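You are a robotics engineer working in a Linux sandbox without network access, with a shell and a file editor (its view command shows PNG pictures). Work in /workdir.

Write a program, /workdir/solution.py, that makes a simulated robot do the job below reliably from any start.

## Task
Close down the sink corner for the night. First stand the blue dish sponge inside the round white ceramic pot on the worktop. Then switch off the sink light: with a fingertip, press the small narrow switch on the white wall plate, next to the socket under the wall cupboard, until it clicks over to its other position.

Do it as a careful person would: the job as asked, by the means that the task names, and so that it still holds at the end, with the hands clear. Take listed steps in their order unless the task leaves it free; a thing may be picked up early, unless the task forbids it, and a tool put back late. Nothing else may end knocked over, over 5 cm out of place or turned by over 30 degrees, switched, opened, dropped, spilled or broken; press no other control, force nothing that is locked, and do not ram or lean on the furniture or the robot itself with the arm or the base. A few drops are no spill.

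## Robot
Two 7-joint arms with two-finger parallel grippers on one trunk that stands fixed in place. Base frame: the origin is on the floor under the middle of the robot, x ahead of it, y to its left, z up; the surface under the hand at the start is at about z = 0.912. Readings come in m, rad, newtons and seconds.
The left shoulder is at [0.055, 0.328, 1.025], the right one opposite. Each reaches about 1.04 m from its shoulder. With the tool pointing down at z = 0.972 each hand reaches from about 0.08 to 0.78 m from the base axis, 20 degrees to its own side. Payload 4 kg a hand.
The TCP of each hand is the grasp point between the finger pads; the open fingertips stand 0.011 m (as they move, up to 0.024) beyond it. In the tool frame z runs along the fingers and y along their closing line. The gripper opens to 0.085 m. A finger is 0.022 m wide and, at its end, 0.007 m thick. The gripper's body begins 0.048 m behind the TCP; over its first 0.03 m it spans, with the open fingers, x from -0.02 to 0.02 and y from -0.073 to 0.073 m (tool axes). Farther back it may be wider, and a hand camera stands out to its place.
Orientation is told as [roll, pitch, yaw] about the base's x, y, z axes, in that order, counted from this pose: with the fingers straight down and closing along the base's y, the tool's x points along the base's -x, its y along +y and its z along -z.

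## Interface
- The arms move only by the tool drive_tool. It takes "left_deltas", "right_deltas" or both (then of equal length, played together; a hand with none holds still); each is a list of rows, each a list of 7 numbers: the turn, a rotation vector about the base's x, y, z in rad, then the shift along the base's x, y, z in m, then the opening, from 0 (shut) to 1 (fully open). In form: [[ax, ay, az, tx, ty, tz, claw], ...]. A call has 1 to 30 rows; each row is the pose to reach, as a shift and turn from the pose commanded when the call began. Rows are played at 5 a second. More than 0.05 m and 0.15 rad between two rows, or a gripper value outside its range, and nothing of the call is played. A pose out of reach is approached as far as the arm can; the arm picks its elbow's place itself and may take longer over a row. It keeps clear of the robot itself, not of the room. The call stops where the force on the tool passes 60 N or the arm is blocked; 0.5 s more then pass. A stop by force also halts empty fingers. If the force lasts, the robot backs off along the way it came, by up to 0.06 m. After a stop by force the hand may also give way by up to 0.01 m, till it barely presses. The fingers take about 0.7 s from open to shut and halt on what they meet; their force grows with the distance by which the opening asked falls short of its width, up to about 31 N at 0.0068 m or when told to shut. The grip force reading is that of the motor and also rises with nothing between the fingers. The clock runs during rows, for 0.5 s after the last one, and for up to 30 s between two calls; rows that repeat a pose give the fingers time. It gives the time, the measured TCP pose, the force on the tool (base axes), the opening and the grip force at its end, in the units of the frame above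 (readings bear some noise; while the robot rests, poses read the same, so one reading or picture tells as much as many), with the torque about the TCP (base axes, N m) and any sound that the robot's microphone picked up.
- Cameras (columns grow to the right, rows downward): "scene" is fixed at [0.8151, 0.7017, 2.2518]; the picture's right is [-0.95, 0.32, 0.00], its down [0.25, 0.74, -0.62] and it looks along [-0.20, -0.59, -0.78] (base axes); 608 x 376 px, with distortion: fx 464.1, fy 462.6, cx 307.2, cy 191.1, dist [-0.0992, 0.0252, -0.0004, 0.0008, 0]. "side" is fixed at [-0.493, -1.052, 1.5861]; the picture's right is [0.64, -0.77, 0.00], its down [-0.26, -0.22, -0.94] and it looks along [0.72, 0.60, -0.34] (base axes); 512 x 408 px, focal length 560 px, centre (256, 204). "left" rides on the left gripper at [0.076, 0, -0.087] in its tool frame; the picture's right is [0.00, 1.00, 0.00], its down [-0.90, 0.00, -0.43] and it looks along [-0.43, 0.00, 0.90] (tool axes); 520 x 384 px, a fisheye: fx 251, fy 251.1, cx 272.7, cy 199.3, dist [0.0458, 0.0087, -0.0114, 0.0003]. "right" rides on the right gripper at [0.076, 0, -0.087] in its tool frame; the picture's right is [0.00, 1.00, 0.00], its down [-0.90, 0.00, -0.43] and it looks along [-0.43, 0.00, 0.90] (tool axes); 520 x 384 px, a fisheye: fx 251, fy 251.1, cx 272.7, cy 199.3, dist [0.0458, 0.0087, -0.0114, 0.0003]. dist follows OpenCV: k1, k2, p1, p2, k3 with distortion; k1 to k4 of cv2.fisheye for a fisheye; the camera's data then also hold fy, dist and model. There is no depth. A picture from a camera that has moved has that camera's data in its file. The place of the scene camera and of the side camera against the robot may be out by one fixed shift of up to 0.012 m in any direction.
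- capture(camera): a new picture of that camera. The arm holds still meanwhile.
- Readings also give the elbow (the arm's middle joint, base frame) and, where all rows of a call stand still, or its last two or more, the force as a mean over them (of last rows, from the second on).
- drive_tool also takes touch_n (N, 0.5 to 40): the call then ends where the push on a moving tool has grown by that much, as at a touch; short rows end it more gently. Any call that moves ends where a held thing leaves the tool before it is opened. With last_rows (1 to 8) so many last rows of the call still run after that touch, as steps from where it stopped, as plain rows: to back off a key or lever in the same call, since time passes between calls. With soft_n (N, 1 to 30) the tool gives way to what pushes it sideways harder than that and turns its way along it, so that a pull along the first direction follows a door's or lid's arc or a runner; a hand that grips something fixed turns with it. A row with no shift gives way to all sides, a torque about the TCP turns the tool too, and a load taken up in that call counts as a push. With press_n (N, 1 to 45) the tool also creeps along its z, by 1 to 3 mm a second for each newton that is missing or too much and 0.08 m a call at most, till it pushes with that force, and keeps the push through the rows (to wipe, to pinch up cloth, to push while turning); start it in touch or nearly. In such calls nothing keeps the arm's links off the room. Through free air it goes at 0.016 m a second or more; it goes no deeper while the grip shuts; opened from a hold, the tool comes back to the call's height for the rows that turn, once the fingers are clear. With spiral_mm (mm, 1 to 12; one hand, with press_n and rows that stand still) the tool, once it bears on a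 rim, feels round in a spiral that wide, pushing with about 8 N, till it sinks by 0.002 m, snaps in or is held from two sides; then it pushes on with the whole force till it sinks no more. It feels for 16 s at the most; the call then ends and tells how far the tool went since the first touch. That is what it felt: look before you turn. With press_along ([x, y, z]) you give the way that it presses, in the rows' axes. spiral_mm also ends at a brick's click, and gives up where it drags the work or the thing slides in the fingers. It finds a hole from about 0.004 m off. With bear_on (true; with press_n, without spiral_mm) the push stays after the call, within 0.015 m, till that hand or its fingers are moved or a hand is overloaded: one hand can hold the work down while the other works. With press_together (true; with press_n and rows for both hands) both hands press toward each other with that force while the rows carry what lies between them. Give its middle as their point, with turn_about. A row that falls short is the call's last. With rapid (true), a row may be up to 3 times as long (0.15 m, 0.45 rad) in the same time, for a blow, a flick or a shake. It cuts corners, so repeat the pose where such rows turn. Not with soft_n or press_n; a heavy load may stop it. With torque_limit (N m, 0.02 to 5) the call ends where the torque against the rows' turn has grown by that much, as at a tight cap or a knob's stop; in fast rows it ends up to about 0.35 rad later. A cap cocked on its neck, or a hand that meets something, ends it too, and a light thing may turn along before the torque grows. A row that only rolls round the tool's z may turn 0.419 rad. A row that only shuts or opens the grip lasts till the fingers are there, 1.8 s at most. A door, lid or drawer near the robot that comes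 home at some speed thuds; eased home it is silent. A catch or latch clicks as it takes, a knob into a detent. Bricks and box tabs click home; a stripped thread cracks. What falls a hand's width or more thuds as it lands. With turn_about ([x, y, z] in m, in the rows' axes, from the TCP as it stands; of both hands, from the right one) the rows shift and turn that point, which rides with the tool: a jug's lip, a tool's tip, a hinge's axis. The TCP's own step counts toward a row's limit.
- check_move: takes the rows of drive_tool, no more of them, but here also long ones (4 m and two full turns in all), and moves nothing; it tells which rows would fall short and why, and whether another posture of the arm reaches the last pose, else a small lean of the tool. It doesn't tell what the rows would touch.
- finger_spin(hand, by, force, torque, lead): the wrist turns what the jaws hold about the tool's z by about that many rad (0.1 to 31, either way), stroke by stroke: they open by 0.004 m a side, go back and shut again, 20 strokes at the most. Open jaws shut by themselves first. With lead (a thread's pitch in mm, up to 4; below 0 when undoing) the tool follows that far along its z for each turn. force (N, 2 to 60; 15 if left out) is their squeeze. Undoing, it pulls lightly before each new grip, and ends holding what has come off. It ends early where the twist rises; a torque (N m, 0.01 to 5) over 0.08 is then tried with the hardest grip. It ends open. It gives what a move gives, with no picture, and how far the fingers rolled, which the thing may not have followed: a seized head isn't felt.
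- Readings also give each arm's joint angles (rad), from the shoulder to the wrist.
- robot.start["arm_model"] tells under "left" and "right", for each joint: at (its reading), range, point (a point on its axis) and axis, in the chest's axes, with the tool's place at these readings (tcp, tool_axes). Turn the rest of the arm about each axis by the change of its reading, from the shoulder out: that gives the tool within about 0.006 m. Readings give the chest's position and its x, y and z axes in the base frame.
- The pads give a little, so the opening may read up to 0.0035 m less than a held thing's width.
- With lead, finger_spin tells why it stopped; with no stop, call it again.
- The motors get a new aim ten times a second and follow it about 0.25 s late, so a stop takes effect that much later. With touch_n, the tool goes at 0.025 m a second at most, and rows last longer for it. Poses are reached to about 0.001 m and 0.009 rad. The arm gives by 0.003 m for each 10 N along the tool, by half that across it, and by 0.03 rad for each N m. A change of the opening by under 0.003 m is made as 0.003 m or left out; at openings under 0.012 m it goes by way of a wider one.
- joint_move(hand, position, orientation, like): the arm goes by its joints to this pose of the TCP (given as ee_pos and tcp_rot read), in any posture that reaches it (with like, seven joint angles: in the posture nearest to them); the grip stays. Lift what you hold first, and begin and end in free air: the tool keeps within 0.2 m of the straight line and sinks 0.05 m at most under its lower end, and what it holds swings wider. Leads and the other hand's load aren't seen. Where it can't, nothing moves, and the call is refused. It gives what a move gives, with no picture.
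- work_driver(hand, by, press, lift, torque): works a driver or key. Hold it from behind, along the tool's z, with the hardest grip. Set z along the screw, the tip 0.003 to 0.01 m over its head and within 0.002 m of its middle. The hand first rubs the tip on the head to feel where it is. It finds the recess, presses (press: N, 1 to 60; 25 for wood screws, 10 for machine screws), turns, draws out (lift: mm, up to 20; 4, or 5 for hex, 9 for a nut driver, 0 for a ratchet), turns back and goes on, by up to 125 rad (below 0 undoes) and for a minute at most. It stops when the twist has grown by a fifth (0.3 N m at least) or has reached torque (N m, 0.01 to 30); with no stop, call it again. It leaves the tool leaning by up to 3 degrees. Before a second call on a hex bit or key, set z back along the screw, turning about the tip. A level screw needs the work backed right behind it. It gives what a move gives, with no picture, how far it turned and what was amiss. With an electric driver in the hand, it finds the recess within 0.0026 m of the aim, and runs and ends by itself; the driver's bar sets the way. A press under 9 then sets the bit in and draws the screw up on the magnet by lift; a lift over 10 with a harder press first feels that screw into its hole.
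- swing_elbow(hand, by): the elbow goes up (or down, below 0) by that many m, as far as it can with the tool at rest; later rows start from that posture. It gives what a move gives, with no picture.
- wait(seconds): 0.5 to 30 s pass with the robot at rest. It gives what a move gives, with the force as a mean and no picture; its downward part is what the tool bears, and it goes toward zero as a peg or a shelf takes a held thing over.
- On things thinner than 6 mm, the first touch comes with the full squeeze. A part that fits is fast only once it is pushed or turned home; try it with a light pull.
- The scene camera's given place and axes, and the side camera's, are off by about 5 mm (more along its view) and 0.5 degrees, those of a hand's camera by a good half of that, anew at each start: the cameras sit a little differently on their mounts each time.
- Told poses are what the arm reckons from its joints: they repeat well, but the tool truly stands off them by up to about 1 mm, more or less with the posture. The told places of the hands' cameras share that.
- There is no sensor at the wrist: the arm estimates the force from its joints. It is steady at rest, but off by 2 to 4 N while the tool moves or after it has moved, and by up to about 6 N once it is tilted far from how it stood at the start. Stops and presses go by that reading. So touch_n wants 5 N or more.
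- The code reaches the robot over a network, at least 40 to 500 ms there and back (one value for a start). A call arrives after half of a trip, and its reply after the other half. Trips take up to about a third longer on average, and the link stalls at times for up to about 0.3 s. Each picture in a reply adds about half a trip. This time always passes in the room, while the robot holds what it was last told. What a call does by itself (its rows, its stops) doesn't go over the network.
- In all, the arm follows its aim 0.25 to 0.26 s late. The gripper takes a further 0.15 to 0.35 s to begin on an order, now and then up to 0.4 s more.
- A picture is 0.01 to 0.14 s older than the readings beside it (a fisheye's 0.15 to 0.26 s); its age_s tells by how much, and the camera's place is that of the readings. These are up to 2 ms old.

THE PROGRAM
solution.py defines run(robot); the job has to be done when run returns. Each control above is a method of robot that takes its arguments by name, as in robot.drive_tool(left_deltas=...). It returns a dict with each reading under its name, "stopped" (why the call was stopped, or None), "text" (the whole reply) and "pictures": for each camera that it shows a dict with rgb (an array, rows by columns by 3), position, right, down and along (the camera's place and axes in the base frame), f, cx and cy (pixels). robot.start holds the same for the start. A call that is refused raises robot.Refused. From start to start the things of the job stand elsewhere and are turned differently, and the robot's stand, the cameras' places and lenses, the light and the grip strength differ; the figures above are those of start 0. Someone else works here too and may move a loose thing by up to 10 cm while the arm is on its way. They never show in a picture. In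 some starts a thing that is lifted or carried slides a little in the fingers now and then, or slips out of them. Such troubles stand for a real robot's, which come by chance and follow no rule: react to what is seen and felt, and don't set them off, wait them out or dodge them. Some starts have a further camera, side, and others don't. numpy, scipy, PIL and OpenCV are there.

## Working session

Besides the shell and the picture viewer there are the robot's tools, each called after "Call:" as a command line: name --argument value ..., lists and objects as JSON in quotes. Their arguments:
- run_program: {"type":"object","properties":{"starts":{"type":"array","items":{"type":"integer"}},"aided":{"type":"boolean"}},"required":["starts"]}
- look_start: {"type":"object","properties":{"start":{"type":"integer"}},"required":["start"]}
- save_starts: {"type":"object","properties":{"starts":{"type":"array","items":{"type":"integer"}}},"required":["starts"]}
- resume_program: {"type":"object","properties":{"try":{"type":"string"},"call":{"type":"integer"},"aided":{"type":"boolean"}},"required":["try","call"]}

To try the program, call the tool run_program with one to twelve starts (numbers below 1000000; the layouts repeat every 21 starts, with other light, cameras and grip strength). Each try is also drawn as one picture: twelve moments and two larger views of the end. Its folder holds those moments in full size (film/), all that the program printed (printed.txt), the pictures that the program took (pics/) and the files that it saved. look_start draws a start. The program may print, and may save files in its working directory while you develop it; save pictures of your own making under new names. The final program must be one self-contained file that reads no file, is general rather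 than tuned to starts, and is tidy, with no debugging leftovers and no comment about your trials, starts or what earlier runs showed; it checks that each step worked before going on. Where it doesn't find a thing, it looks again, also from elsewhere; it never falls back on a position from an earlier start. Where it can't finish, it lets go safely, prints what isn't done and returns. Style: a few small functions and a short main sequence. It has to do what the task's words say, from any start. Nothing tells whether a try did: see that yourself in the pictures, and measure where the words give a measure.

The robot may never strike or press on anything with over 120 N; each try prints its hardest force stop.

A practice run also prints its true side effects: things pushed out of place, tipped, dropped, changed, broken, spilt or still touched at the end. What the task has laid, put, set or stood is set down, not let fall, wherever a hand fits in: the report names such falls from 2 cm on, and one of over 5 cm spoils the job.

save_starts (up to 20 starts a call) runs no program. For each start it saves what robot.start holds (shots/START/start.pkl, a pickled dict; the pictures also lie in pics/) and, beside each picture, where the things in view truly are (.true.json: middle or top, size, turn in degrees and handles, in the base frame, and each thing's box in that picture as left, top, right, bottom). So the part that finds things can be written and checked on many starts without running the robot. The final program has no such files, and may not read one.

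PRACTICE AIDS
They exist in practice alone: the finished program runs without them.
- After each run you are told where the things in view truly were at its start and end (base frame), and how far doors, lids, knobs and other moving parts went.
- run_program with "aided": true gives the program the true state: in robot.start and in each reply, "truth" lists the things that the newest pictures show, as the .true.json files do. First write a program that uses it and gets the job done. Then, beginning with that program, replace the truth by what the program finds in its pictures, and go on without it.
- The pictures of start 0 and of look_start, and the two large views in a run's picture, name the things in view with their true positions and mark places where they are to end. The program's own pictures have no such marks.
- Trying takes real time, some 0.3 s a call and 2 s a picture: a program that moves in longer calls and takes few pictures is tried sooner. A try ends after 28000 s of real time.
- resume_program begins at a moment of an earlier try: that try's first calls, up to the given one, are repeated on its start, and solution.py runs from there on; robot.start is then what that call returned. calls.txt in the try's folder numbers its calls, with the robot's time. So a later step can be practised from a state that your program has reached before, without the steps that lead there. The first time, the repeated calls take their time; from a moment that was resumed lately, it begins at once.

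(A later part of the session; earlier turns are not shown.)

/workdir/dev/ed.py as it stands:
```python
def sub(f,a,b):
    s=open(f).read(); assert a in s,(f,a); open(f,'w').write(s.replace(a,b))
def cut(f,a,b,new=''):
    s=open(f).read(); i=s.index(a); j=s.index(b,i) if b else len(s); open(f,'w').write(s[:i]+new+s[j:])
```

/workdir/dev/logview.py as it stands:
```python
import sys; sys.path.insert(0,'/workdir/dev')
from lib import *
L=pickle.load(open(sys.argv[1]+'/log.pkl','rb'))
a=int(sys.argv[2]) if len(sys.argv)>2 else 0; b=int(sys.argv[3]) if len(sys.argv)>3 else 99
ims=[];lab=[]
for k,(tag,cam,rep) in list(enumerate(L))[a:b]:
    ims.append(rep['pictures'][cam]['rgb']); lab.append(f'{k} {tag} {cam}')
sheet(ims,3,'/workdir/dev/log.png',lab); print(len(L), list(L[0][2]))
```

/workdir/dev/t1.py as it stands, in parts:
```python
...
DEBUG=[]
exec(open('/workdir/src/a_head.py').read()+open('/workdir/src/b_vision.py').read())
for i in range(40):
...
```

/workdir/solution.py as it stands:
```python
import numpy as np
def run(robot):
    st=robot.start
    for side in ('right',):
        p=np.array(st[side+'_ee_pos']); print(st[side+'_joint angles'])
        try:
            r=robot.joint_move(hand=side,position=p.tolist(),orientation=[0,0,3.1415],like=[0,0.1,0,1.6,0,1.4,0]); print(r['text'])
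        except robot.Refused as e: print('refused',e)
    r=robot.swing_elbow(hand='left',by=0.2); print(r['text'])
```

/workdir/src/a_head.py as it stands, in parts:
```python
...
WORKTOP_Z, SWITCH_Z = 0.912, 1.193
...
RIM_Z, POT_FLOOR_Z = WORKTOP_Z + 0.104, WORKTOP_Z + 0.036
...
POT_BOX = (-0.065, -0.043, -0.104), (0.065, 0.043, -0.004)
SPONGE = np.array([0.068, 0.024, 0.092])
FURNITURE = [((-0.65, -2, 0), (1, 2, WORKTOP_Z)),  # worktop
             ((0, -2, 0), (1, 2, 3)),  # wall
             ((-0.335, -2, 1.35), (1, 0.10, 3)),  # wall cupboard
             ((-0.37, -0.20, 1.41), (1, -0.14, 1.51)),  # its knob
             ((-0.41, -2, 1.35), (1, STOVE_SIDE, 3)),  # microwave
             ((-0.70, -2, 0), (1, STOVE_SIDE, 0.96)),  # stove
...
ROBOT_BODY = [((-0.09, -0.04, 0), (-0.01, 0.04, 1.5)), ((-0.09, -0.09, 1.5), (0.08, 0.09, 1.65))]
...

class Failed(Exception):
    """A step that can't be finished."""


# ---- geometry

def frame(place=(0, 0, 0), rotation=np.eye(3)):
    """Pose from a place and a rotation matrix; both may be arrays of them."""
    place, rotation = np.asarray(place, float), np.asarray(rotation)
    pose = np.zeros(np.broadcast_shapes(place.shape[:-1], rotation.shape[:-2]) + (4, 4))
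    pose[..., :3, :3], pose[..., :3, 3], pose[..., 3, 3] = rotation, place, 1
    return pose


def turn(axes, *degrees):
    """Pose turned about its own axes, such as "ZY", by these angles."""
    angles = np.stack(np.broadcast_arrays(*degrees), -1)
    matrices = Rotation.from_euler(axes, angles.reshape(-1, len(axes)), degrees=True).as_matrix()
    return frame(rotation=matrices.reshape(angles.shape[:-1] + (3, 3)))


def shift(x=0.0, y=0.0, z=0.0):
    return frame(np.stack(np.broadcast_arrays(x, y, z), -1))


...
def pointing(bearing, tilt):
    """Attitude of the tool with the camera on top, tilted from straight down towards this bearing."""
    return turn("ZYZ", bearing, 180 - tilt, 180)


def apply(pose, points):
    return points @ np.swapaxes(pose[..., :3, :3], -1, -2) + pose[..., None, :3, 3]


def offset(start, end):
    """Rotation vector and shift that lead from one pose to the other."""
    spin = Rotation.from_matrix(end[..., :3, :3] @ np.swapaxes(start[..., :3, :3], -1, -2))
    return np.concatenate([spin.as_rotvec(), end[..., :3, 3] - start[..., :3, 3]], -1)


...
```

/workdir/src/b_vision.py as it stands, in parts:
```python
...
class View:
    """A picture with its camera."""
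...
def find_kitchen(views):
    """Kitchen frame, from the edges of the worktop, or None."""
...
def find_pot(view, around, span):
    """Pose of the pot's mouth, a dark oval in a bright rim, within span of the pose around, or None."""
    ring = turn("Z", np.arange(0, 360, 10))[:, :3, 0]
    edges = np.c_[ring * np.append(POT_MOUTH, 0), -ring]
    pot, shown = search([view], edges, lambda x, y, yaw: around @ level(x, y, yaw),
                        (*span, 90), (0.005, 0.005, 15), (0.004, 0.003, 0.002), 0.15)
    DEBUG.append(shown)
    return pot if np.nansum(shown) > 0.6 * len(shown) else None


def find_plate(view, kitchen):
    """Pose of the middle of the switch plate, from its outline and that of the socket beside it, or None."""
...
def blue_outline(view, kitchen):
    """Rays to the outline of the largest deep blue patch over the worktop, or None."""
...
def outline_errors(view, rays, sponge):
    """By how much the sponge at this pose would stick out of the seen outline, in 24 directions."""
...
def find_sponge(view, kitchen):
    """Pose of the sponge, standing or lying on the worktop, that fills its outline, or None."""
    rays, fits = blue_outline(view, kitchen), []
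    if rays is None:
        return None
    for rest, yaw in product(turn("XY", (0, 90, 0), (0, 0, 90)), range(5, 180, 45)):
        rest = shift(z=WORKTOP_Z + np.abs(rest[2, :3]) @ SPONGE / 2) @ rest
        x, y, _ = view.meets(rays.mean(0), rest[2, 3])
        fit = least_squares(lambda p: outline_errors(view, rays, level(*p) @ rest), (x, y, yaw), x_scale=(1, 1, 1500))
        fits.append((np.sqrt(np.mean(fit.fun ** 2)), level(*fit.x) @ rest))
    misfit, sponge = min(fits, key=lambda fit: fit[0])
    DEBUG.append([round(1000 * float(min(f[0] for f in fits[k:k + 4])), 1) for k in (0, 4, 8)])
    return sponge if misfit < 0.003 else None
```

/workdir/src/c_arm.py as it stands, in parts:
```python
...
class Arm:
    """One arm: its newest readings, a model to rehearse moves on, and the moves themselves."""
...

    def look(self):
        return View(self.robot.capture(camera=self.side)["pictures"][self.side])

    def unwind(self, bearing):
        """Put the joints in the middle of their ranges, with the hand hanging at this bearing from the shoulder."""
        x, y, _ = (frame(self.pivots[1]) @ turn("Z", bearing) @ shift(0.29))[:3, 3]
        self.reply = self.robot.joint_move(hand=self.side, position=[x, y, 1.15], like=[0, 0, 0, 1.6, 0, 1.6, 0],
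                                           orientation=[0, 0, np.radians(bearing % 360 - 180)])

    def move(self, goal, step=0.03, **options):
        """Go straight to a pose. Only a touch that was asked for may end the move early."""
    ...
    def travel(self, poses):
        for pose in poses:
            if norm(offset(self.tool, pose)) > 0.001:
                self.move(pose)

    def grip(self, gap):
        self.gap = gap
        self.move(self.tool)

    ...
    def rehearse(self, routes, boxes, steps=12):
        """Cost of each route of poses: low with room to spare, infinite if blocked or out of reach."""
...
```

```bash
cd /workdir; cat > src/d_job.py <<'E'
# ---- planning

class Job:
    """The working arm, and where the kitchen and the pot were last seen."""

    def __init__(self, robot):
        views = {name: View(robot.start["pictures"][name]) for name in ("scene", "left", "right")}
        self.kitchen, self.pot, self.held = find_kitchen(views.values()), None, None
        if self.kitchen is None:
            raise Failed("the worktop isn't seen")
        self.arm, idle = sorted((Arm(robot, side) for side in ("left", "right")),
                                key=lambda arm: norm(arm.pivots[1] - self.kitchen[:3, 3]))
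        if abs((inv(self.kitchen) @ idle.tool)[1, 3]) < 0.75:
            idle.unwind(80 * np.sign(idle.pivots[1, 1]))
        self.arm.unwind(0)
        self.views = [views["left"], views["right"]]

    def plan(self, options):
        """The best of the options (route, dislike, note) as a way, led into by one more pose, and its note."""
        routes, dislikes, notes = zip(*options)
        boxes = [(np.eye(4), *box) for box in ROBOT_BODY] + [(self.kitchen, *box) for box in FURNITURE]
        if self.pot is not None:
            boxes.append((self.pot, *POT_BOX))
        leads = [self.arm.tool] + [self.kitchen @ shift(x, 0, 1.15) @ pointing(bearing, tilt) for x in (-0.55, -0.45)
                                   for bearing, tilt in ((-90, 0), (0, 45), (90, 0))]
        ways = np.array([[lead, *route] for lead in leads for route in routes])
        costs = self.arm.rehearse(ways, boxes) + np.tile(dislikes, len(leads))
        if np.isinf(costs.min()):
            raise NoWay("there is no free way for the arm")
        return ways[costs.argmin()], notes[costs.argmin() % len(routes)]

    def look_at(self, point, distance, bearing, tilt):
        """Picture of a point of the kitchen, taken from about this distance, bearing and tilt."""
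        x, y, _ = point - apply(inv(self.kitchen), self.arm.pivots)[1]
        bearing += np.degrees(np.arctan2(y, x)) / 2
        way, _ = self.plan(([self.kitchen @ shift(*point) @ pointing(bearing + aside, tilt + up)
                             @ frame(-CAMERA - SIGHT * distance * (1 - nearer))],
                            abs(aside) / 50 + abs(up) / 20 + 3 * nearer, None)
                           for aside, up, nearer in product((0, -20, 20, -40, 40), (0, -10, 10), (0, 0.2)))
        self.arm.travel(way)
        return self.arm.look()


def backed_off(tool):
    """Pose above and behind this one, from which the camera sees what lies between the fingers there."""
    return shift(z=0.07) @ tool @ shift(z=-0.08)


def grasps(sponge):
    """Ways to take the sponge by one end: tool pose, the same in the sponge's frame, a dislike and the width."""
    for end, bearing, tilt in product(sponge @ turn("X", (0, 180)), (0, 90, 180, 270), (0, 15, 30, 45, 55, 63, 72, 80)):
        wide = bearing % 180 == 90
        depth = 0.002 if wide else 0.004 + 0.012 * np.cos(np.radians(tilt))
        tool = end @ shift(z=SPONGE[2] / 2 - depth) @ pointing(bearing, tilt)
        tool[2, 3] = max(tool[2, 3], WORKTOP_Z + 0.027)
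        if tool[2, 2] < -0.1 and abs(tool[2, 1]) < 0.1:
            yield tool, inv(end) @ tool, 2.0 * wide + abs(tilt - 30) / 100, SPONGE[0 if wide else 1]


def seats_in(pot):
    """Places for the sponge's foot in the pot, each with its skew against the length of the mouth."""
    return [(shift(z=POT_FLOOR_Z - RIM_Z) @ pot, skew) for skew in (0, -12, 12)]


def seats_beside(job):
    """Free places for the sponge's foot on the worktop, turned like the pot."""
    places = apply(job.kitchen, np.array(list(product((-0.54, -0.43, -0.32), (-0.12, 0, 0.12), (WORKTOP_Z,)))))
    return [(frame(place, job.pot[:3, :3]), 0) for place in places if norm(place[:2] - job.pot[:2, 3]) > 0.15]


def placings(held, seats):
    """Options to set the held sponge on a seat: poses to look from, over the seat, on it and clear of it."""
    for (seat, skew), way in product(seats, (0, 180)):
        down = seat @ turn("Z", way + skew) @ shift(z=SPONGE[2] / 2) @ held
        over = shift(z=RIM_Z + 0.022 - seat[2, 3]) @ down
        ahead = np.cross(over[:3, 1], (0, 0, -1))
        behind = frame(-ahead * (0.06 + 0.13 * ahead @ over[:3, 2])) @ over
        yield [seat @ turn("Z", 2 * skew) @ inv(seat) @ behind, over, down, backed_off(down)], abs(skew) / 6, None


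def transfers(sponge, seats):
    """Options to take the sponge and set it on a seat: poses to hover, grasp and lift, then those to set it."""
    for tool, held, dislike, width in grasps(sponge):
        for route, more, _ in placings(held, seats):
            lifted = shift(z=route[0][2, 3] - tool[2, 3]) @ tool
            yield [backed_off(tool), tool, lifted, *route], dislike + more, (sponge, held, width)


# ---- the steps

def survey(job):
    """Look over the worktop till the pot and the sponge are seen. Gives the sponge's pose, None if it's in the pot."""
    pot = sponge = None
    for viewpoint in VIEWPOINTS:
        view = job.look_at(*viewpoint)
        if pot is None:
            pot = find_pot(view, job.kitchen @ shift(-0.32, -0.02, RIM_Z), (0.30, 0.22))
        if sponge is None:
            sponge = find_sponge(view, job.kitchen)
        if pot is not None:
            job.pot = pot
            if stands_in_pot(view, job):
                return None
            if sponge is not None and viewpoint != VIEWPOINTS[0]:
                return sponge
    raise Failed(f"the {'pot' if pot is None else 'sponge'} isn't seen")


def stands_in_pot(view, job):
    rays = blue_outline(view, job.kitchen)
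    if rays is None:
        return False
    errors = outline_errors(view, rays, shift(z=POT_FLOOR_Z + SPONGE[2] / 2 - RIM_Z) @ job.pot)
    DEBUG.append(errors)
    return errors.min() > -0.02


def pick_up(job, sponge, seats):
    """Hover at the sponge till it's seen to stay put, then take it so that it can be set on one of the seats."""
    arm = job.arm
    for _ in range(5):
        (lead, hover, grasp, lifted, *_), (_, held, width) = job.plan(transfers(sponge, seats))
        if arm.is_near(hover):
            break
        arm.travel([lead, hover])
        sponge = find_sponge(arm.look(), job.kitchen)
        if sponge is None:
            raise Failed("the sponge is no longer where it was")
    else:
        raise Failed("the sponge's place stays unsure")
    arm.travel([hover])
    arm.move(grasp, step=0.015)
    arm.look()
    arm.grip(width - 0.014)
    job.held = held
    arm.look()
    arm.move(lifted, step=0.02)


def set_down(job, seats):
    """Look at the pot till it's seen to stay put, then stand the held sponge on one of seats(job)."""
    arm = job.arm
    for _ in range(5):
        (lead, look, over, down, clear), _ = job.plan(placings(job.held, seats(job)))
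        if arm.is_near(look):
            break
        arm.travel([lead, look])
        pot = find_pot(arm.look(), job.pot, (0.13, 0.13))
        if pot is None:
            raise Failed("the pot is no longer where it was")
        job.pot = pot
    arm.move(over)
    arm.look()
    arm.move(down, step=0.01)
    arm.look()
    arm.grip(arm.gap + 0.024)
    job.held = None
    arm.move(clear, step=0.015)
    arm.grip(OPEN)


def press_switch(job):
    arm = job.arm
    arm.grip(0)
    plate = find_plate(job.look_at((0, -0.02, SWITCH_Z), 0.26, 0, 88), job.kitchen)
    if plate is None:
        raise Failed("the switch isn't seen")
    (lead, ready, touch, _), _ = job.plan(
        ([plate @ shift(x, 0, z) @ pointing(bearing, tilt) @ frame(-FINGERTIP)
          for x, z in ((-0.025, 0.024), (0.003, 0.024), (-0.005, 0))], abs(bearing) / 30 + abs(tilt - 92) / 16, None)
        for bearing, tilt in product((0, -15, 15, -30, 30), (80, 85, 92, 100)))
    arm.travel([lead, ready])
    out = -plate[:3, 0]
    arm.move(frame(-0.012 * out) @ touch, step=0.002, touch_n=6)
    arm.move(frame(0.005 * out) @ arm.tool)
    for step in range(10):
        arm.move(shift(z=-0.004) @ arm.tool)
        if "click" in arm.reply["text"]:
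            break
    arm.move(frame(0.03 * out + (0, 0, 0.015)) @ arm.tool, step=0.01)
    job.look_at((0, -0.02, SWITCH_Z), 0.26, 0, 88)


def run(robot):
    job = Job(robot)
    sponge = survey(job)
    pick_up(job, sponge, seats_in(job.pot))
    set_down(job, lambda job: seats_in(job.pot))
    print("in pot", stands_in_pot(job.arm.look(), job))
    press_switch(job)
E
python - <<'E'
import sys; sys.path.insert(0,'dev')
from ed import *
sub('src/a_head.py','''

class Failed(Exception):
    """A step that can't be finished."""
''','''OPEN = 0.085
FINGERTIP, CAMERA, SIGHT = np.array([(-0.011, 0, 0.024), (0.076, 0, -0.087), (-0.26, 0, 0.966)])
# Where to look for things: a point of the kitchen, and the camera's distance, bearing and tilt.
VIEWPOINTS = [((x, y, 0.97), 0.38, bearing, tilt) for y, bearing in ((-0.02, 0), (-0.1, -30), (0.1, 30))
              for x, tilt in ((-0.45, 30), (-0.22, 60))]


class Failed(Exception):
    """A step that can't be finished."""


class NoWay(Failed):
    """A move for which the arm has no room or reach."""
''')
sub('src/c_arm.py','''    def look(self''','''    def is_near(self, pose):
        change = offset(self.tool, pose)
        return norm(change[:3]) < 0.3 and norm(change[3:]) < 0.025

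    def look(self''')
E
cat > dev/wrap.py <<'E'


# ================= dev wrapper
import pickle, time as _time, traceback
DEBUG=[]; LOG=[]; TRUTH={}; CALLS=[]
def _att(t): return round(np.degrees(np.arctan2(t[0,1],-t[1,1]))),round(np.degrees(np.arccos(np.clip(-t[2,2],-1,1))))
def _who(): return '/'.join(f.name for f in traceback.extract_stack()[:-2] if f.name not in('run','_run','<module>','w','look','move','travel') and f.filename==_who.__code__.co_filename)
class Proxy:
    def __init__(s,r):
        s.r=r; s.start=r.start; s.Refused=r.Refused; s.note(r.start)
        LOG.append(('start','scene',r.start))
    def note(s,rep):
        for t in rep.get('truth',[]): TRUTH[t['name']]=t
    def capture(s,camera):
        rep=s.r.capture(camera=camera); s.note(rep); rep['known']=dict(TRUTH); LOG.append((_who(),camera,rep))
        sp=[t for t in rep.get('truth',[]) if t['name']=='dish sponge']
        print(f'  pic{len(LOG)-1}',_who(),sp[0]['centre'] if sp else ''); return rep
    def __getattr__(s,n):
        def call(**kw):
            rep=getattr(s.r,n)(**kw); d=kw.get('hand') or ('left' if 'left_deltas' in kw else 'right'); CALLS.append((n,kw,{k:v for k,v in rep.items() if k not in('truth','pictures')}))
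            t=frame(rep[d+'_ee_pos'],Rotation.from_euler('xyz',rep[d+'_tcp_rot']).as_matrix()@np.diag([-1,1,-1]))
            extra=[l for l in rep['text'].split('\n') if not l.startswith(('left_','right_','chest','time_s'))]
            print(f"  c{len(CALLS)+len(LOG)-1} {rep['time_s']} {_who()} {rep[d+'_ee_pos']} {_att(t)} F{rep[d+'_force']} g{rep[d+'_finger_gap']}/{rep[d+'_grip_force']} q{np.round(rep[d+'_joint angles'],1)}",*extra); return rep
        return call
def _wrap(a): return (a+90)%180-90
def _err(name,pose):
    t=TRUTH.get({'find_pot':'sponge pot','find_sponge':'dish sponge','find_plate':'sink light switch','find_kitchen':'sink light switch'}[name])
    if pose is None or t is None: return None if pose is None else pose[:3,3].round(3)
    if name=='find_pot': return ((pose[:2,3]-(t.get('centre') or t['top'])[:2])*1000).round(), round(_wrap(np.degrees(np.arctan2(pose[1,0],pose[0,0]))-t['yaw']))
    if name=='find_sponge':
        C=np.array(t['corners'])[:,:2]; d=np.linalg.svd(C-C.mean(0))[2][0]
        return ((pose[:3,3]-t['centre'])*1000).round(), round(_wrap(np.degrees(np.arctan2(pose[1,0],pose[0,0])-np.arctan2(d[1],d[0]))))
    return ((pose[:3,3]-t['pivot'])*1000).round()
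def _spy(name):
    f=globals()[name]
    def w(*a,**k):
        DEBUG.clear(); r=f(*a,**k); d=DEBUG[-1] if DEBUG else None
        if isinstance(d,np.ndarray): d=f'sum {np.nansum(d)/len(d):.2f} seen {np.isfinite(d).mean():.2f}'
        print('SEE',name,'err',_err(name,r),d); return r
    globals()[name]=w
for _n in('find_pot','find_sponge','find_plate','find_kitchen'): _spy(_n)
_reh=Arm.rehearse
def _rehearse(s,routes,boxes):
    t=_time.process_time(); c=_reh(s,routes,boxes); print(f'  plan {np.isfinite(c).sum()}/{len(c)} min {c.min():.1f} {_time.process_time()-t:.1f}s'); return c
Arm.rehearse=_rehearse
_run=run
def run(robot):
    import io,contextlib
    out=io.StringIO()
    with contextlib.redirect_stdout(out):
        try: _run(Proxy(robot))
        except Exception: print('EXC',traceback.format_exc()[-500:])
    pickle.dump(LOG[:55],open('log.pkl','wb')); pickle.dump(CALLS,open('calls.pkl','wb')); open('trace.txt','w').write(out.getvalue())
    print('\n'.join(l for l in out.getvalue().split('\n') if not l.startswith(('  c','  p','SEE'))))
E
cat > dev/build.sh <<'E'
cd /workdir; cat src/a_head.py src/b_vision.py src/c_arm.py src/d_job.py > /tmp/s.py
if [ "$1" = final ]; then grep -v 'DEBUG' /tmp/s.py > solution.py; else cat /tmp/s.py dev/wrap.py $1 > solution.py; fi; python -m py_compile solution.py; wc -l solution.py
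E
bash dev/build.sh
```

```text
593 solution.py
```

Call:
run_program --starts '[7,8,13]' --aided true

```text
start 7: the program ran to its end; ended at 82 s after 38 calls; force stops 0; side effects: none; picture: runs/007_start7/film.png
truly, at the start (base frame, m): dish sponge middle [0.213, -0.63, 0.958]; sponge pot top [0.712, -0.473, 0.948], turned 95.0 degrees; paper towel roll middle [0.386, 0.592, 1.051], turned -90.0 degrees; faucet spout middle [0.6, 0.145, 1.171], turned to 0.0 degrees (shut -10.0, open 85.0); dish soap pump middle [0.723, 0.273, 1.17], slid to -0.0 (shut 0.0, open 0.016); dish soap bottle middle [0.734, 0.273, 1.03], turned -90.0 degrees; burner grate middle [0.326, -0.957, 0.931], turned -90.0 degrees; dishwasher tablet middle [0.617, 0.564, 0.919], turned -66.0 degrees; left tip-out tray middle [0.203, 0.284, 0.774], turned to -0.0 degrees (shut 0.0, open 42.0); front left burner knob middle [0.167, -0.934, 0.832], turned to 0.0 degrees (shut 0.0, open 160.0); top kitchen drawer middle [0.384, -0.609, 0.764], slid to 0.0 (shut 0.0, open 0.36); dishwasher tablet middle [0.629, 0.609, 0.919], turned -78.0 degrees
truly, at the end (base frame, m): dish sponge middle [0.714, -0.474, 0.994]; sponge pot top [0.712, -0.473, 0.948], turned 95.0 degrees; sink light switch middle [0.809, -0.561, 1.188], turned to -25.0 degrees (shut -25.0, open 25.0); sponge pot middle [0.712, -0.473, 0.964], turned 95.0 degrees; paper towel roll middle [0.386, 0.592, 1.051], turned -90.0 degrees; faucet spout middle [0.6, 0.145, 1.171], turned to 0.0 degrees (shut -10.0, open 85.0); dish soap pump middle [0.723, 0.273, 1.17], slid to -0.0 (shut 0.0, open 0.016); dish soap bottle middle [0.734, 0.273, 1.03], turned -90.0 degrees; dishwasher tablet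 middle [0.617, 0.564, 0.919], turned -66.0 degrees; left tip-out tray middle [0.203, 0.284, 0.774], turned to -0.0 degrees (shut 0.0, open 42.0); dishwasher tablet middle [0.629, 0.609, 0.919], turned -78.0 degrees; kettle lid middle [0.598, -0.99, 1.083], turned -82.0 degrees; stove kettle middle [0.596, -0.976, 1.058], turned -82.0 degrees
truly, parts that move: faucet spout turns from -10 (shut) to 85 (open) degrees: 0 at the start, 0 to 0 on the way, 0 at the end; dish soap pump slides from 0 (shut) to 16 (open) mm: -0 at the start, -0 to -0 on the way, -0 at the end; left tip-out tray turns from 0 (shut) to 42 (open) degrees: -0 at the start, -0 to -0 on the way, -0 at the end; front left burner knob turns from 0 (shut) to 160 (open) degrees: 0 at the start, 0 to 0 on the way, 0 at the end; top kitchen drawer slides from 0 (shut) to 360 (open) mm: 0 at the start, 0 to 0 on the way, 0 at the end; right tip-out tray turns from 0 (shut) to 42 (open) degrees: -0 at the start, -0 to -0 on the way, -0 at the end; sink light switch turns from -25 (shut) to 25 (open) degrees: 25 at the start, -25 to 25 on the way, -25 at the end; rear left burner knob turns from 0 (shut) to 160 (open) degrees: 0 at the start, 0 to 0 on the way, 0 at the end
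in pot True

start 8: the program ran to its end; ended at 71 s after 39 calls; force stops 0; side effects: none; picture: runs/007_start8/film.png
truly, at the start (base frame, m): dish sponge middle [0.36, -0.477, 0.958]; sink light switch middle [0.953, -0.361, 1.197], turned to 25.0 degrees (shut -25.0, open 25.0); sponge pot middle [0.555, -0.471, 0.964], turned 163.0 degrees; faucet spout middle [0.72, 0.337, 1.171], turned to 0.0 degrees (shut -10.0, open 85.0); left tip-out tray middle [0.319, 0.463, 0.774], turned to -0.0 degrees (shut 0.0, open 42.0); top kitchen drawer middle [0.53, -0.424, 0.764], slid to 0.0 (shut 0.0, open 0.36)
truly, at the end (base frame, m): dish sponge middle [0.553, -0.472, 0.994]; sink light switch middle [0.953, -0.361, 1.188], turned to -25.0 degrees (shut -25.0, open 25.0); sponge pot middle [0.555, -0.471, 0.964], turned 163.0 degrees; paper towel roll middle [0.471, 0.776, 1.051], turned -88.0 degrees; stove kettle middle [0.754, -0.783, 1.058], turned -80.0 degrees
truly, parts that move: sink light switch turns from -25 (shut) to 25 (open) degrees: 25 at the start, -25 to 25 on the way, -25 at the end; faucet spout turns from -10 (shut) to 85 (open) degrees: 0 at the start, 0 to 0 on the way, 0 at the end; left tip-out tray turns from 0 (shut) to 42 (open) degrees: -0 at the start, -0 to -0 on the way, -0 at the end; top kitchen drawer slides from 0 (shut) to 360 (open) mm: 0 at the start, 0 to 0 on the way, 0 at the end; front left burner knob turns from 0 (shut) to 160 (open) degrees: 0 at the start, 0 to 0 on the way, 0 at the end; rear left burner knob turns from 0 (shut) to 160 (open) degrees: 0 at the start, 0 to 0 on the way, 0 at the end; second kitchen drawer slides from 0 (shut) to 360 (open) mm: 0 at the start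, 0 to 0 on the way, 0 at the end
in pot True

start 13: the program ran to its end; ended at 89 s after 41 calls; force stops 0; side effects: none; picture: runs/007_start13/film.png
truly, at the start (base frame, m): dish sponge middle [0.585, -0.172, 0.958]; sponge pot top [0.964, -0.117, 0.948], turned -139.0 degrees; sink light switch middle [1.041, -0.079, 1.197], turned to 25.0 degrees (shut -25.0, open 25.0); burner grate middle [0.568, -0.488, 0.931], turned -88.0 degrees; front left burner knob middle [0.409, -0.469, 0.832], turned to 0.0 degrees (shut 0.0, open 160.0); right tip-out tray middle [0.428, 0.27, 0.774], turned to -0.0 degrees (shut 0.0, open 42.0); rear left burner knob middle [0.412, -0.564, 0.832], turned to 0.0 degrees (shut 0.0, open 160.0); kettle lid middle [0.841, -0.513, 1.083], turned -80.0 degrees; stove kettle middle [0.839, -0.499, 1.058], turned -80.0 degrees; burner grate middle [0.839, -0.499, 0.931], turned -88.0 degrees; top kitchen drawer middle [0.617, -0.138, 0.764], slid to 0.0 (shut 0.0, open 0.36)
truly, at the end (base frame, m): dish sponge middle [0.962, -0.117, 0.994]; sponge pot top [0.964, -0.117, 0.948], turned -139.0 degrees; sink light switch middle [1.041, -0.079, 1.188], turned to -25.0 degrees (shut -25.0, open 25.0); sponge pot middle [0.964, -0.117, 0.964], turned -139.0 degrees; kettle lid middle [0.841, -0.513, 1.083], turned -80.0 degrees; stove kettle middle [0.839, -0.499, 1.058], turned -80.0 degrees
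truly, parts that move: sink light switch turns from -25 (shut) to 25 (open) degrees: 25 at the start, -25 to 25 on the way, -25 at the end; front left burner knob turns from 0 (shut) to 160 (open) degrees: 0 at the start, 0 to 0 on the way, 0 at the end; right tip-out tray turns from 0 (shut) to 42 (open) degrees: -0 at the start, -0 to -0 on the way, -0 at the end; rear left burner knob turns from 0 (shut) to 160 (open) degrees: 0 at the start, 0 to 0 on the way, 0 at the end; top kitchen drawer slides from 0 (shut) to 360 (open) mm: 0 at the start, 0 to 0 on the way, 0 at the end; second kitchen drawer slides from 0 (shut) to 360 (open) mm: 0 at the start, 0 to 0 on the way, 0 at the end
in pot True
```

```bash
cd /workdir; cut -c1-210 runs/007_start7/trace.txt; grep -h SEE runs/007_start{8,13}/trace.txt; sed -n '/find_plate/,$p' runs/007_start13/trace.txt | cut -c1-200; python dev/logview.py runs/007_start7 1 13
```

```text
SEE find_kitchen err [ 0.817 -0.569  0.   ] 71.573105
  c1 7.4 __init__/unwind [0.3459, -0.3339, 1.1496] (0, 0) F[-0.4, -0.9, -0.6] g0.0853/0.0 q[-0.1 -0.1 -0.1  1.6 -0.   1.6  0. ]
  plan 199/210 min 0.1 0.2s
  c2 10.6 survey/look_at [0.2536, -0.5494, 1.2246] (-20, 30) F[1.3, -0.7, -0.4] g0.0853/0.1 q[-0.2 -0.5  0.5  1.7  0.   1.4  0.4] right joints allow a turn about the tool's z of: [4.014, -3.84]
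  pic1 survey/look_at [0.213, -0.63, 0.958]
SEE find_pot err None sum 0.58 seen 1.00
SEE find_sponge err (array([-4., -2.,  0.]), 1) [2.6, 15.1, 7.8]
  plan 167/210 min 0.1 0.2s
  c4 15.2 survey/look_at [0.3709, -0.5384, 1.1297] (-13, 60) F[3.3, -3.4, -0.1] g0.0853/0.0 q[ 0.2 -0.6  0.8  2.4 -0.1  0.3  0.6] right joints allow a turn about the tool's z of: [4.712, -3.84]
  pic2 survey/look_at [0.213, -0.63, 0.958]
SEE find_pot err (array([-4.,  1.]), 0) sum 0.80 seen 1.00
  plan 52/1344 min 0.7 2.0s
  c6 21.0 pick_up [0.2662, -0.5698, 1.1501] (0, 45) F[3.7, -1.5, 0.0] g0.0853/0.1 q[ 0.2 -0.7  0.9  2.   0.1  1.   0.8] right joints allow a turn about the tool's z of: [4.712, -3.665]
  c7 23.4 pick_up [0.1404, -0.6446, 1.1077] (11, 63) F[3.5, -1.1, -0.7] g0.0853/0.0 q[ 0.3 -1.2  1.2  1.8  0.2  1.3  1.1] right joints allow a turn about the tool's z of: [5.411, -2.967]
  pic3 pick_up [0.213, -0.63, 0.958]
SEE find_sponge err (array([-3., -2.,  0.]), 0) [1.3, 6.7, 6.0]
  plan 50/1344 min 0.5 2.2s
  c9 27.8 pick_up [0.1394, -0.6446, 1.1091] (10, 63) F[3.5, -1.2, -0.7] g0.0853/0.1 q[ 0.3 -1.2  1.2  1.8  0.2  1.3  1.1] right joints allow a turn about the tool's z of: [5.411, -2.967]
  c10 30.8 pick_up [0.2099, -0.6321, 1.0014] (10, 63) F[3.0, -2.4, 0.9] g0.0853/0.1 q[ 0.4 -1.3  1.4  2.1  0.3  0.9  1.1] right joints allow a turn about the tool's z of: [5.585, -2.967]
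  pic4 pick_up [0.213, -0.63, 0.958]
  c12 33.5 pick_up/grip [0.2097, -0.6323, 1.0017] (10, 63) F[2.9, -2.3, 1.7] g0.0547/1.6 q[ 0.4 -1.3  1.4  2.1  0.3  0.9  1.1] right joints allow a turn about the tool's z of: [5.585, -2.967]
  pic5 pick_up [0.216, -0.631, 0.957]
  c14 36.9 pick_up [0.2095, -0.6322, 1.1279] (10, 63) F[3.0, -2.1, -1.9] g0.0547/2.5 q[ 0.4 -1.2  1.2  1.9  0.2  1.1  1. ] right joints allow a turn about the tool's z of: [5.236, -3.142]
  plan 17/42 min 0.4 0.1s
  c15 40.6 set_down [0.5327, -0.4873, 1.1285] (5, 63) F[1.9, -2.6, -1.5] g0.0547/1.7 q[ 1.1 -0.6  1.3  2.2 -0.   0.1  0.7] right joints allow a turn about the tool's z of: [4.887, -3.84]
  pic6 set_down [0.54, -0.487, 1.083]
SEE find_pot err (array([-4., -1.]), 0) sum 0.86 seen 1.00
  plan 17/42 min 0.2 0.1s
  c17 44.3 set_down [0.7078, -0.4738, 1.1273] (5, 63) F[2.6, -1.9, -1.0] g0.0547/1.7 q[ 1.9 -0.5  2.   1.8 -0.1  0.1  0.6] right joints allow a turn about the tool's z of: [4.887, -3.84]
  pic7 set_down [0.715, -0.473, 1.081]
  c19 48.1 set_down [0.7084, -0.4737, 1.0383] (5, 63) F[3.6, -1.9, 0.2] g0.0547/2.6 q[ 2.  -0.7  2.1  1.9  0.  -0.2  0.6] right joints allow a turn about the tool's z of: [6.283, -3.84]
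  pic8 set_down [0.716, -0.474, 0.994]
  c21 50.6 set_down/grip [0.7084, -0.4738, 1.0385] (5, 63) F[3.6, -1.9, -0.4] g0.078/0.1 q[ 2.  -0.7  2.1  1.9  0.  -0.2  0.6] right joints allow a turn about the tool's z of: [6.283, -3.84]
  c22 53.6 set_down [0.6368, -0.4807, 1.1439] (5, 63) F[4.3, -2.4, -3.0] g0.078/0.1 q[ 1.6 -0.5  1.7  1.9 -0.   0.1  0.6] right joints allow a turn about the tool's z of: [4.712, -3.84]
  c23 55.4 set_down/grip [0.6369, -0.4806, 1.1437] (5, 63) F[4.2, -2.3, -3.0] g0.0848/0.0 q[ 1.6 -0.5  1.7  1.9 -0.   0.1  0.6] right joints allow a turn about the tool's z of: [4.712, -3.84]
  pic9  [0.714, -0.474, 0.994]
in pot True
  c25 58.7 press_switch/grip [0.6369, -0.4806, 1.1438] (5, 63) F[4.2, -2.3, -3.0] g0.0/22.3 q[ 1.6 -0.5  1.7  1.9 -0.   0.1  0.6] right joints allow a turn about the tool's z of: [4.712, -3.84]
  plan 125/210 min 0.1 0.2s
  c26 61.2 press_switch/look_at [0.655, -0.5626, 1.1904] (-9, 88) F[4.7, -3.3, -1.6] g0.0/23.0 q[ 1.6 -0.7  1.8  2.1  0.  -0.6  0.7] right joints allow a turn about the tool's z of: [6.283, -3.316]
  pic10 press_switch/look_at [0.714, -0.474, 0.994]
SEE find_plate err [-1.  1. -3.] sum 0.85 seen 1.00
  plan 51/140 min 0.1 0.2s
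  c28 64.3 press_switch [0.7667, -0.5606, 1.224] (0, 92) F[4.1, -3.8, -2.1] g0.0/23.0 q[ 1.8 -0.9  1.8  1.7  0.2 -0.4  0.7] right joints allow a turn about the tool's z of: [6.283, -3.665]
  c29 68.7 press_switch [0.7937, -0.5594, 1.224] (0, 92) F[3.1, -4.2, -2.9] g0.0/23.4 q[ 1.9 -0.9  1.8  1.6  0.2 -0.4  0.7] right joints allow a turn about the tool's z of: [6.283, -3.665] stopped in row 17 (ri
  c30 70.2 press_switch [0.7895, -0.5597, 1.2242] (0, 92) F[4.9, -3.6, -3.4] g0.0/23.3 q[ 1.9 -0.9  1.8  1.6  0.2 -0.4  0.7] right joints allow a turn about the tool's z of: [6.283, -3.665]
  c31 71.5 press_switch [0.7895, -0.5597, 1.2201] (0, 92) F[4.4, -3.5, -1.5] g0.0/22.7 q[ 1.9 -0.9  1.8  1.6  0.2 -0.4  0.7] right joints allow a turn about the tool's z of: [6.283, -3.665]
  c32 73.0 press_switch [0.7893, -0.5598, 1.216] (0, 92) F[4.5, -3.1, -1.0] g0.0/23.0 q[ 1.9 -0.9  1.8  1.7  0.2 -0.4  0.7] right joints allow a turn about the tool's z of: [6.283, -3.665]
  c33 74.3 press_switch [0.7891, -0.5595, 1.2148] (0, 92) F[3.6, -3.6, 1.9] g0.0/21.7 q[ 1.9 -1.   1.8  1.7  0.2 -0.4  0.7] right joints allow a turn about the tool's z of: [6.283, -3.491]
  c34 75.7 press_switch [0.7887, -0.5594, 1.2143] (0, 93) F[4.2, -4.0, 6.5] g0.0/20.8 q[ 1.9 -1.   1.8  1.7  0.2 -0.4  0.7] right joints allow a turn about the tool's z of: [6.283, -3.491]
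  c35 77.1 press_switch [0.7891, -0.5602, 1.2048] (0, 92) F[4.6, -4.5, -0.3] g0.0/21.3 q[ 1.9 -1.   1.8  1.7  0.2 -0.4  0.7] right joints allow a turn about the tool's z of: [6.283, -3.491] heard: click
  c36 79.1 press_switch [0.7594, -0.5592, 1.2193] (0, 92) F[4.8, -2.7, -2.7] g0.0/22.2 q[ 1.8 -0.9  1.8  1.7  0.2 -0.4  0.7] right joints allow a turn about the tool's z of: [6.283, -3.665]
  plan 85/210 min 0.0 0.1s
  c37 81.2 press_switch/look_at [0.6544, -0.5635, 1.1894] (-9, 88) F[6.3, -2.9, -1.4] g0.0/22.9 q[ 1.6 -0.7  1.8  2.1  0.  -0.6  0.7] right joints allow a turn about the tool's z of: [6.283, -3.316]
  pic11 press_switch/look_at [0.714, -0.474, 0.994]
SEE find_kitchen err [    2.    -3. -1193.] 81.49895
SEE find_pot err (array([1., 1.]), 1) sum 0.98 seen 1.00
SEE find_sponge err (array([2., 2., 0.]), 0) [2.4, 14.6, 7.9]
SEE find_sponge err (array([2., 0., 0.]), 0) [1.8, 16.5, 8.0]
SEE find_pot err (array([0., 0.]), 1) sum 0.98 seen 1.00
SEE find_plate err [ 6. -0. -1.] sum 0.82 seen 1.00
SEE find_kitchen err [    3.    -3. -1193.] 89.431625
SEE find_pot err None sum 0.59 seen 1.00
SEE find_sponge err None [4.1, 17.3, 9.1]
SEE find_pot err (array([-2.,  2.]), 1) sum 0.77 seen 1.00
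SEE find_sponge err (array([4., 1., 0.]), -3) [3.0, 17.7, 8.8]
SEE find_sponge err (array([ 1., -2.,  0.]), 0) [2.1, 12.2, 3.9]
SEE find_pot err (array([-0.,  2.]), 1) sum 0.85 seen 1.00
SEE find_plate err [ 7.  2. -3.] sum 0.86 seen 1.00
SEE find_plate err [ 7.  2. -3.] sum 0.86 seen 1.00
  plan 12/140 min 0.2 0.2s
  c31 75.2 press_switch [1.0066, -0.0782, 1.2207] (2, 100) F[-1.6, -0.8, 2.4] g0.0/18.6 q[ 0.2  1.2 -0.6  0.6  2.6  0.6 -2. ] right joints allow a turn about the tool's z of: [1.396, -6.283]
  c32 78.2 press_switch [1.0244, -0.077, 1.2201] (2, 100) F[-1.5, -0.9, 3.1] g0.0/18.7 q[ 0.2  1.2 -0.6  0.4  2.6  0.5 -1.9] right joints allow a turn about the tool's z of: [1.396, -5.585] stopped in
  c33 79.3 press_switch [1.0196, -0.0783, 1.2217] (2, 100) F[-0.2, -1.1, 2.5] g0.0/18.1 q[ 0.2  1.2 -0.6  0.5  2.6  0.5 -2. ] right joints allow a turn about the tool's z of: [1.396, -5.76]
  c34 80.4 press_switch [1.0195, -0.078, 1.2169] (2, 100) F[0.1, -0.2, 2.4] g0.0/18.4 q[ 0.2  1.2 -0.6  0.5  2.6  0.5 -2. ] right joints allow a turn about the tool's z of: [1.396, -5.934]
  c35 81.5 press_switch [1.0196, -0.0781, 1.214] (2, 100) F[-1.2, -1.3, 3.0] g0.0/14.4 q[ 0.2  1.2 -0.6  0.5  2.6  0.5 -2. ] right joints allow a turn about the tool's z of: [1.396, -6.283]
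  c36 82.7 press_switch [1.019, -0.0779, 1.2134] (2, 100) F[-2.0, -0.5, 6.4] g0.0/13.0 q[ 0.2  1.2 -0.6  0.5  2.6  0.5 -2. ] right joints allow a turn about the tool's z of: [1.396, -6.283]
  c37 83.8 press_switch [1.0181, -0.078, 1.2121] (2, 100) F[-2.6, -0.4, 8.9] g0.0/13.0 q[ 0.2  1.2 -0.6  0.5  2.6  0.5 -2. ] right joints allow a turn about the tool's z of: [1.396, -6.283]
  c38 84.9 press_switch [1.0188, -0.0771, 1.2015] (2, 100) F[-3.0, -0.1, 5.3] g0.0/13.5 q[ 0.2  1.2 -0.6  0.5  2.6  0.6 -2.1] right joints allow a turn about the tool's z of: [1.396, -6.283] heard: cl
  c39 86.6 press_switch [0.9895, -0.0787, 1.2164] (2, 100) F[-0.9, 0.2, 1.9] g0.0/17.9 q[ 0.2  1.1 -0.6  0.7  2.7  0.7 -2.1] right joints allow a turn about the tool's z of: [1.396, -6.283]
  plan 57/210 min 0.0 0.2s
  c40 88.7 press_switch/look_at [0.8904, -0.1231, 1.1897] (8, 88) F[-0.5, -0.9, 2.0] g0.0/18.3 q[-0.1  0.8 -0.7  1.3  2.6  0.6 -2.2] right joints allow a turn about the tool's z of: [2.269, -6.283]
  pic11 press_switch/look_at [0.962, -0.117, 0.994]
12 ['stopped', 'text', 'time_s', 'left_ee_pos', 'left_tcp_rot', 'left_force', 'left_wrist_torque', 'left_finger_gap', 'left_grip_force', 'left_joint angles', 'left_elbow', 'right_ee_pos', 'right_tcp_rot', 'right_force', 'right_wrist_torque', 'right_finger_gap', 'right_grip_force', 'right_joint angles', 'right_elbow', 'chest position', 'chest axes', 'truth', 'pictures', 'arm_model']
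```

View /workdir/dev/log.png

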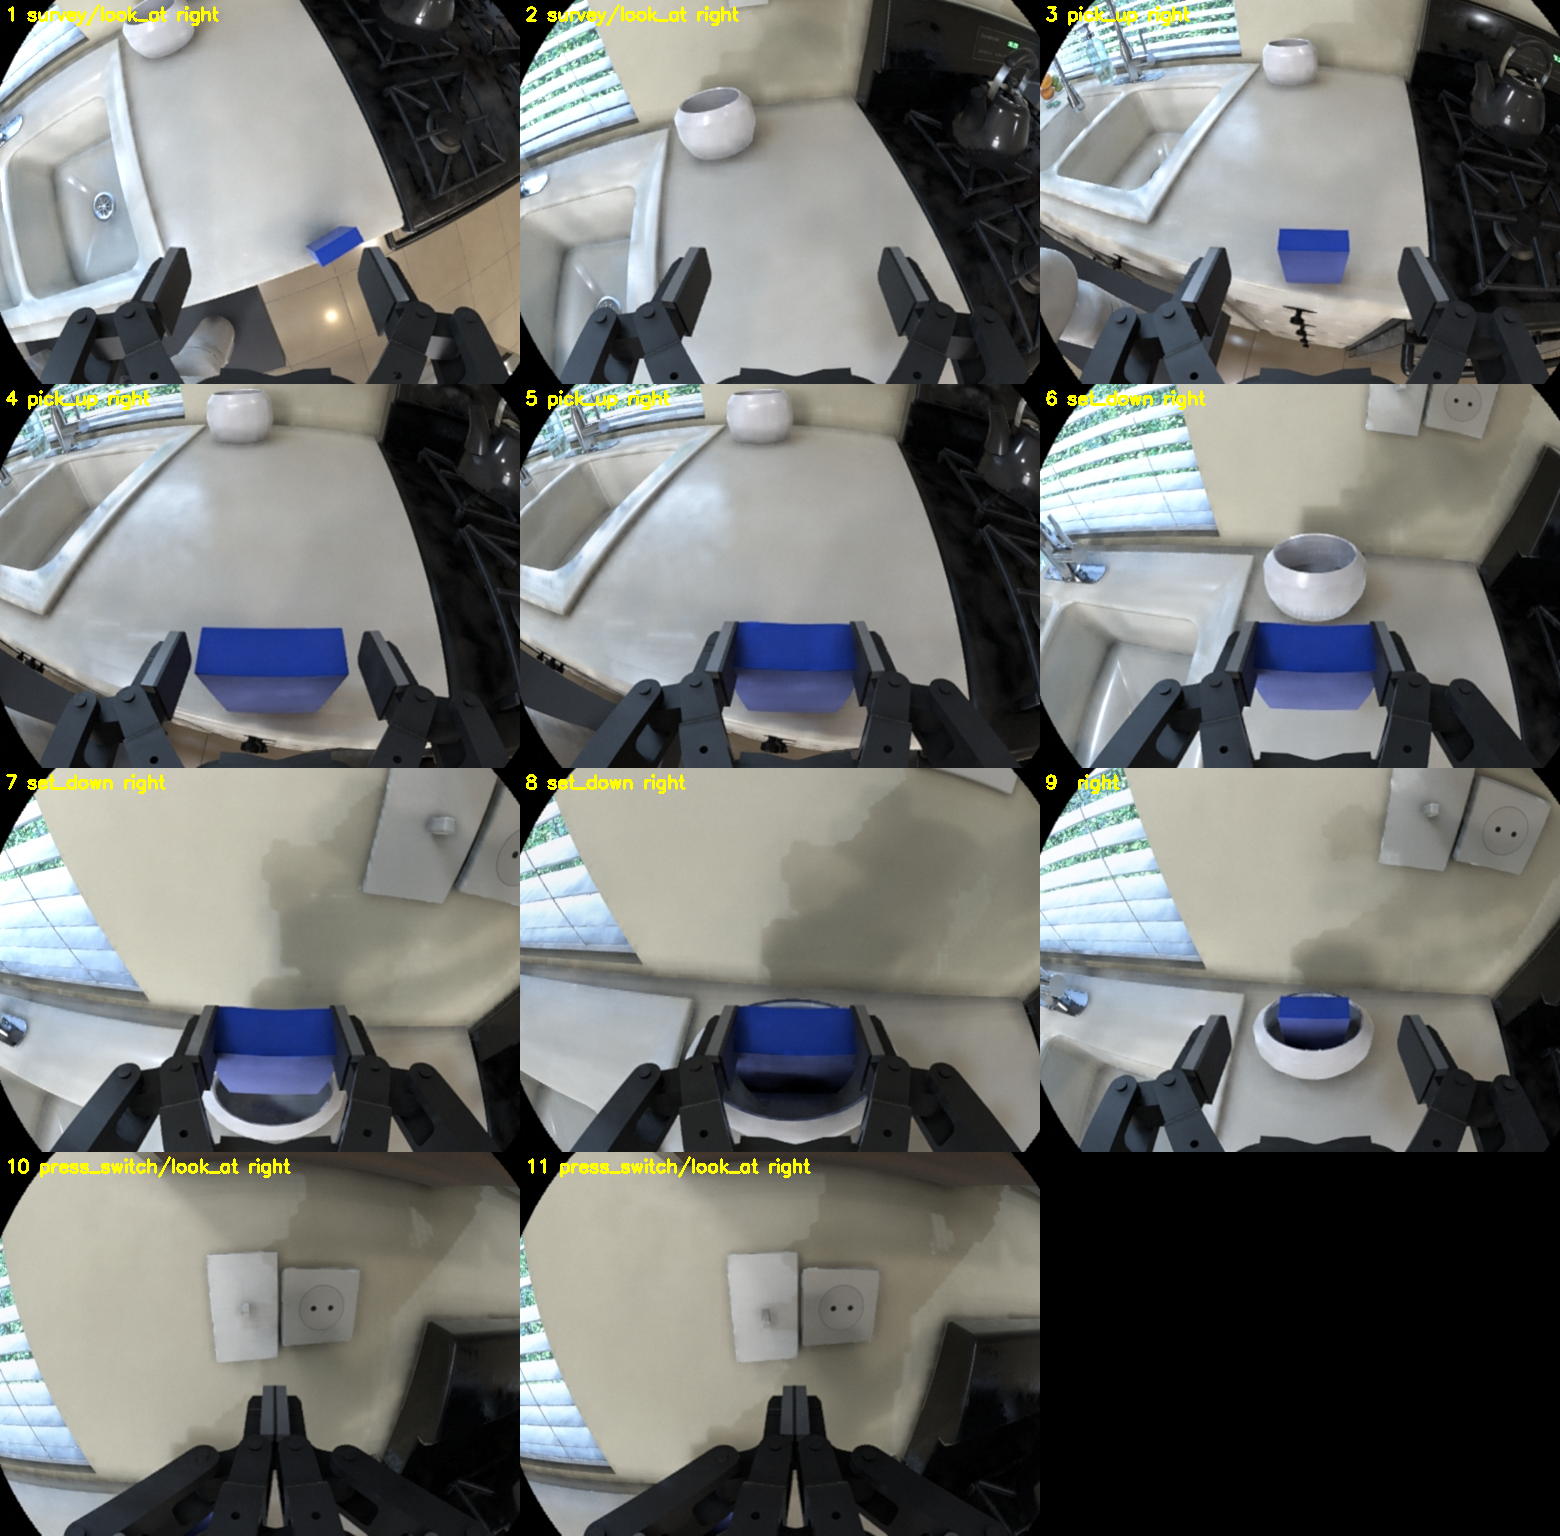

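```bash
cd /workdir; sed -i 's/np.nansum(shown) > 0.6 \* len/np.nansum(shown) > 0.68 * len/; s/misfit < 0.003/misfit < 0.005/' src/b_vision.py; sed -i "s/'chest','time_s'))\]/'chest','time_s')) and 'allow a turn' not in l]/" dev/wrap.py; bash dev/build.sh
```

```text
593 solution.py
```

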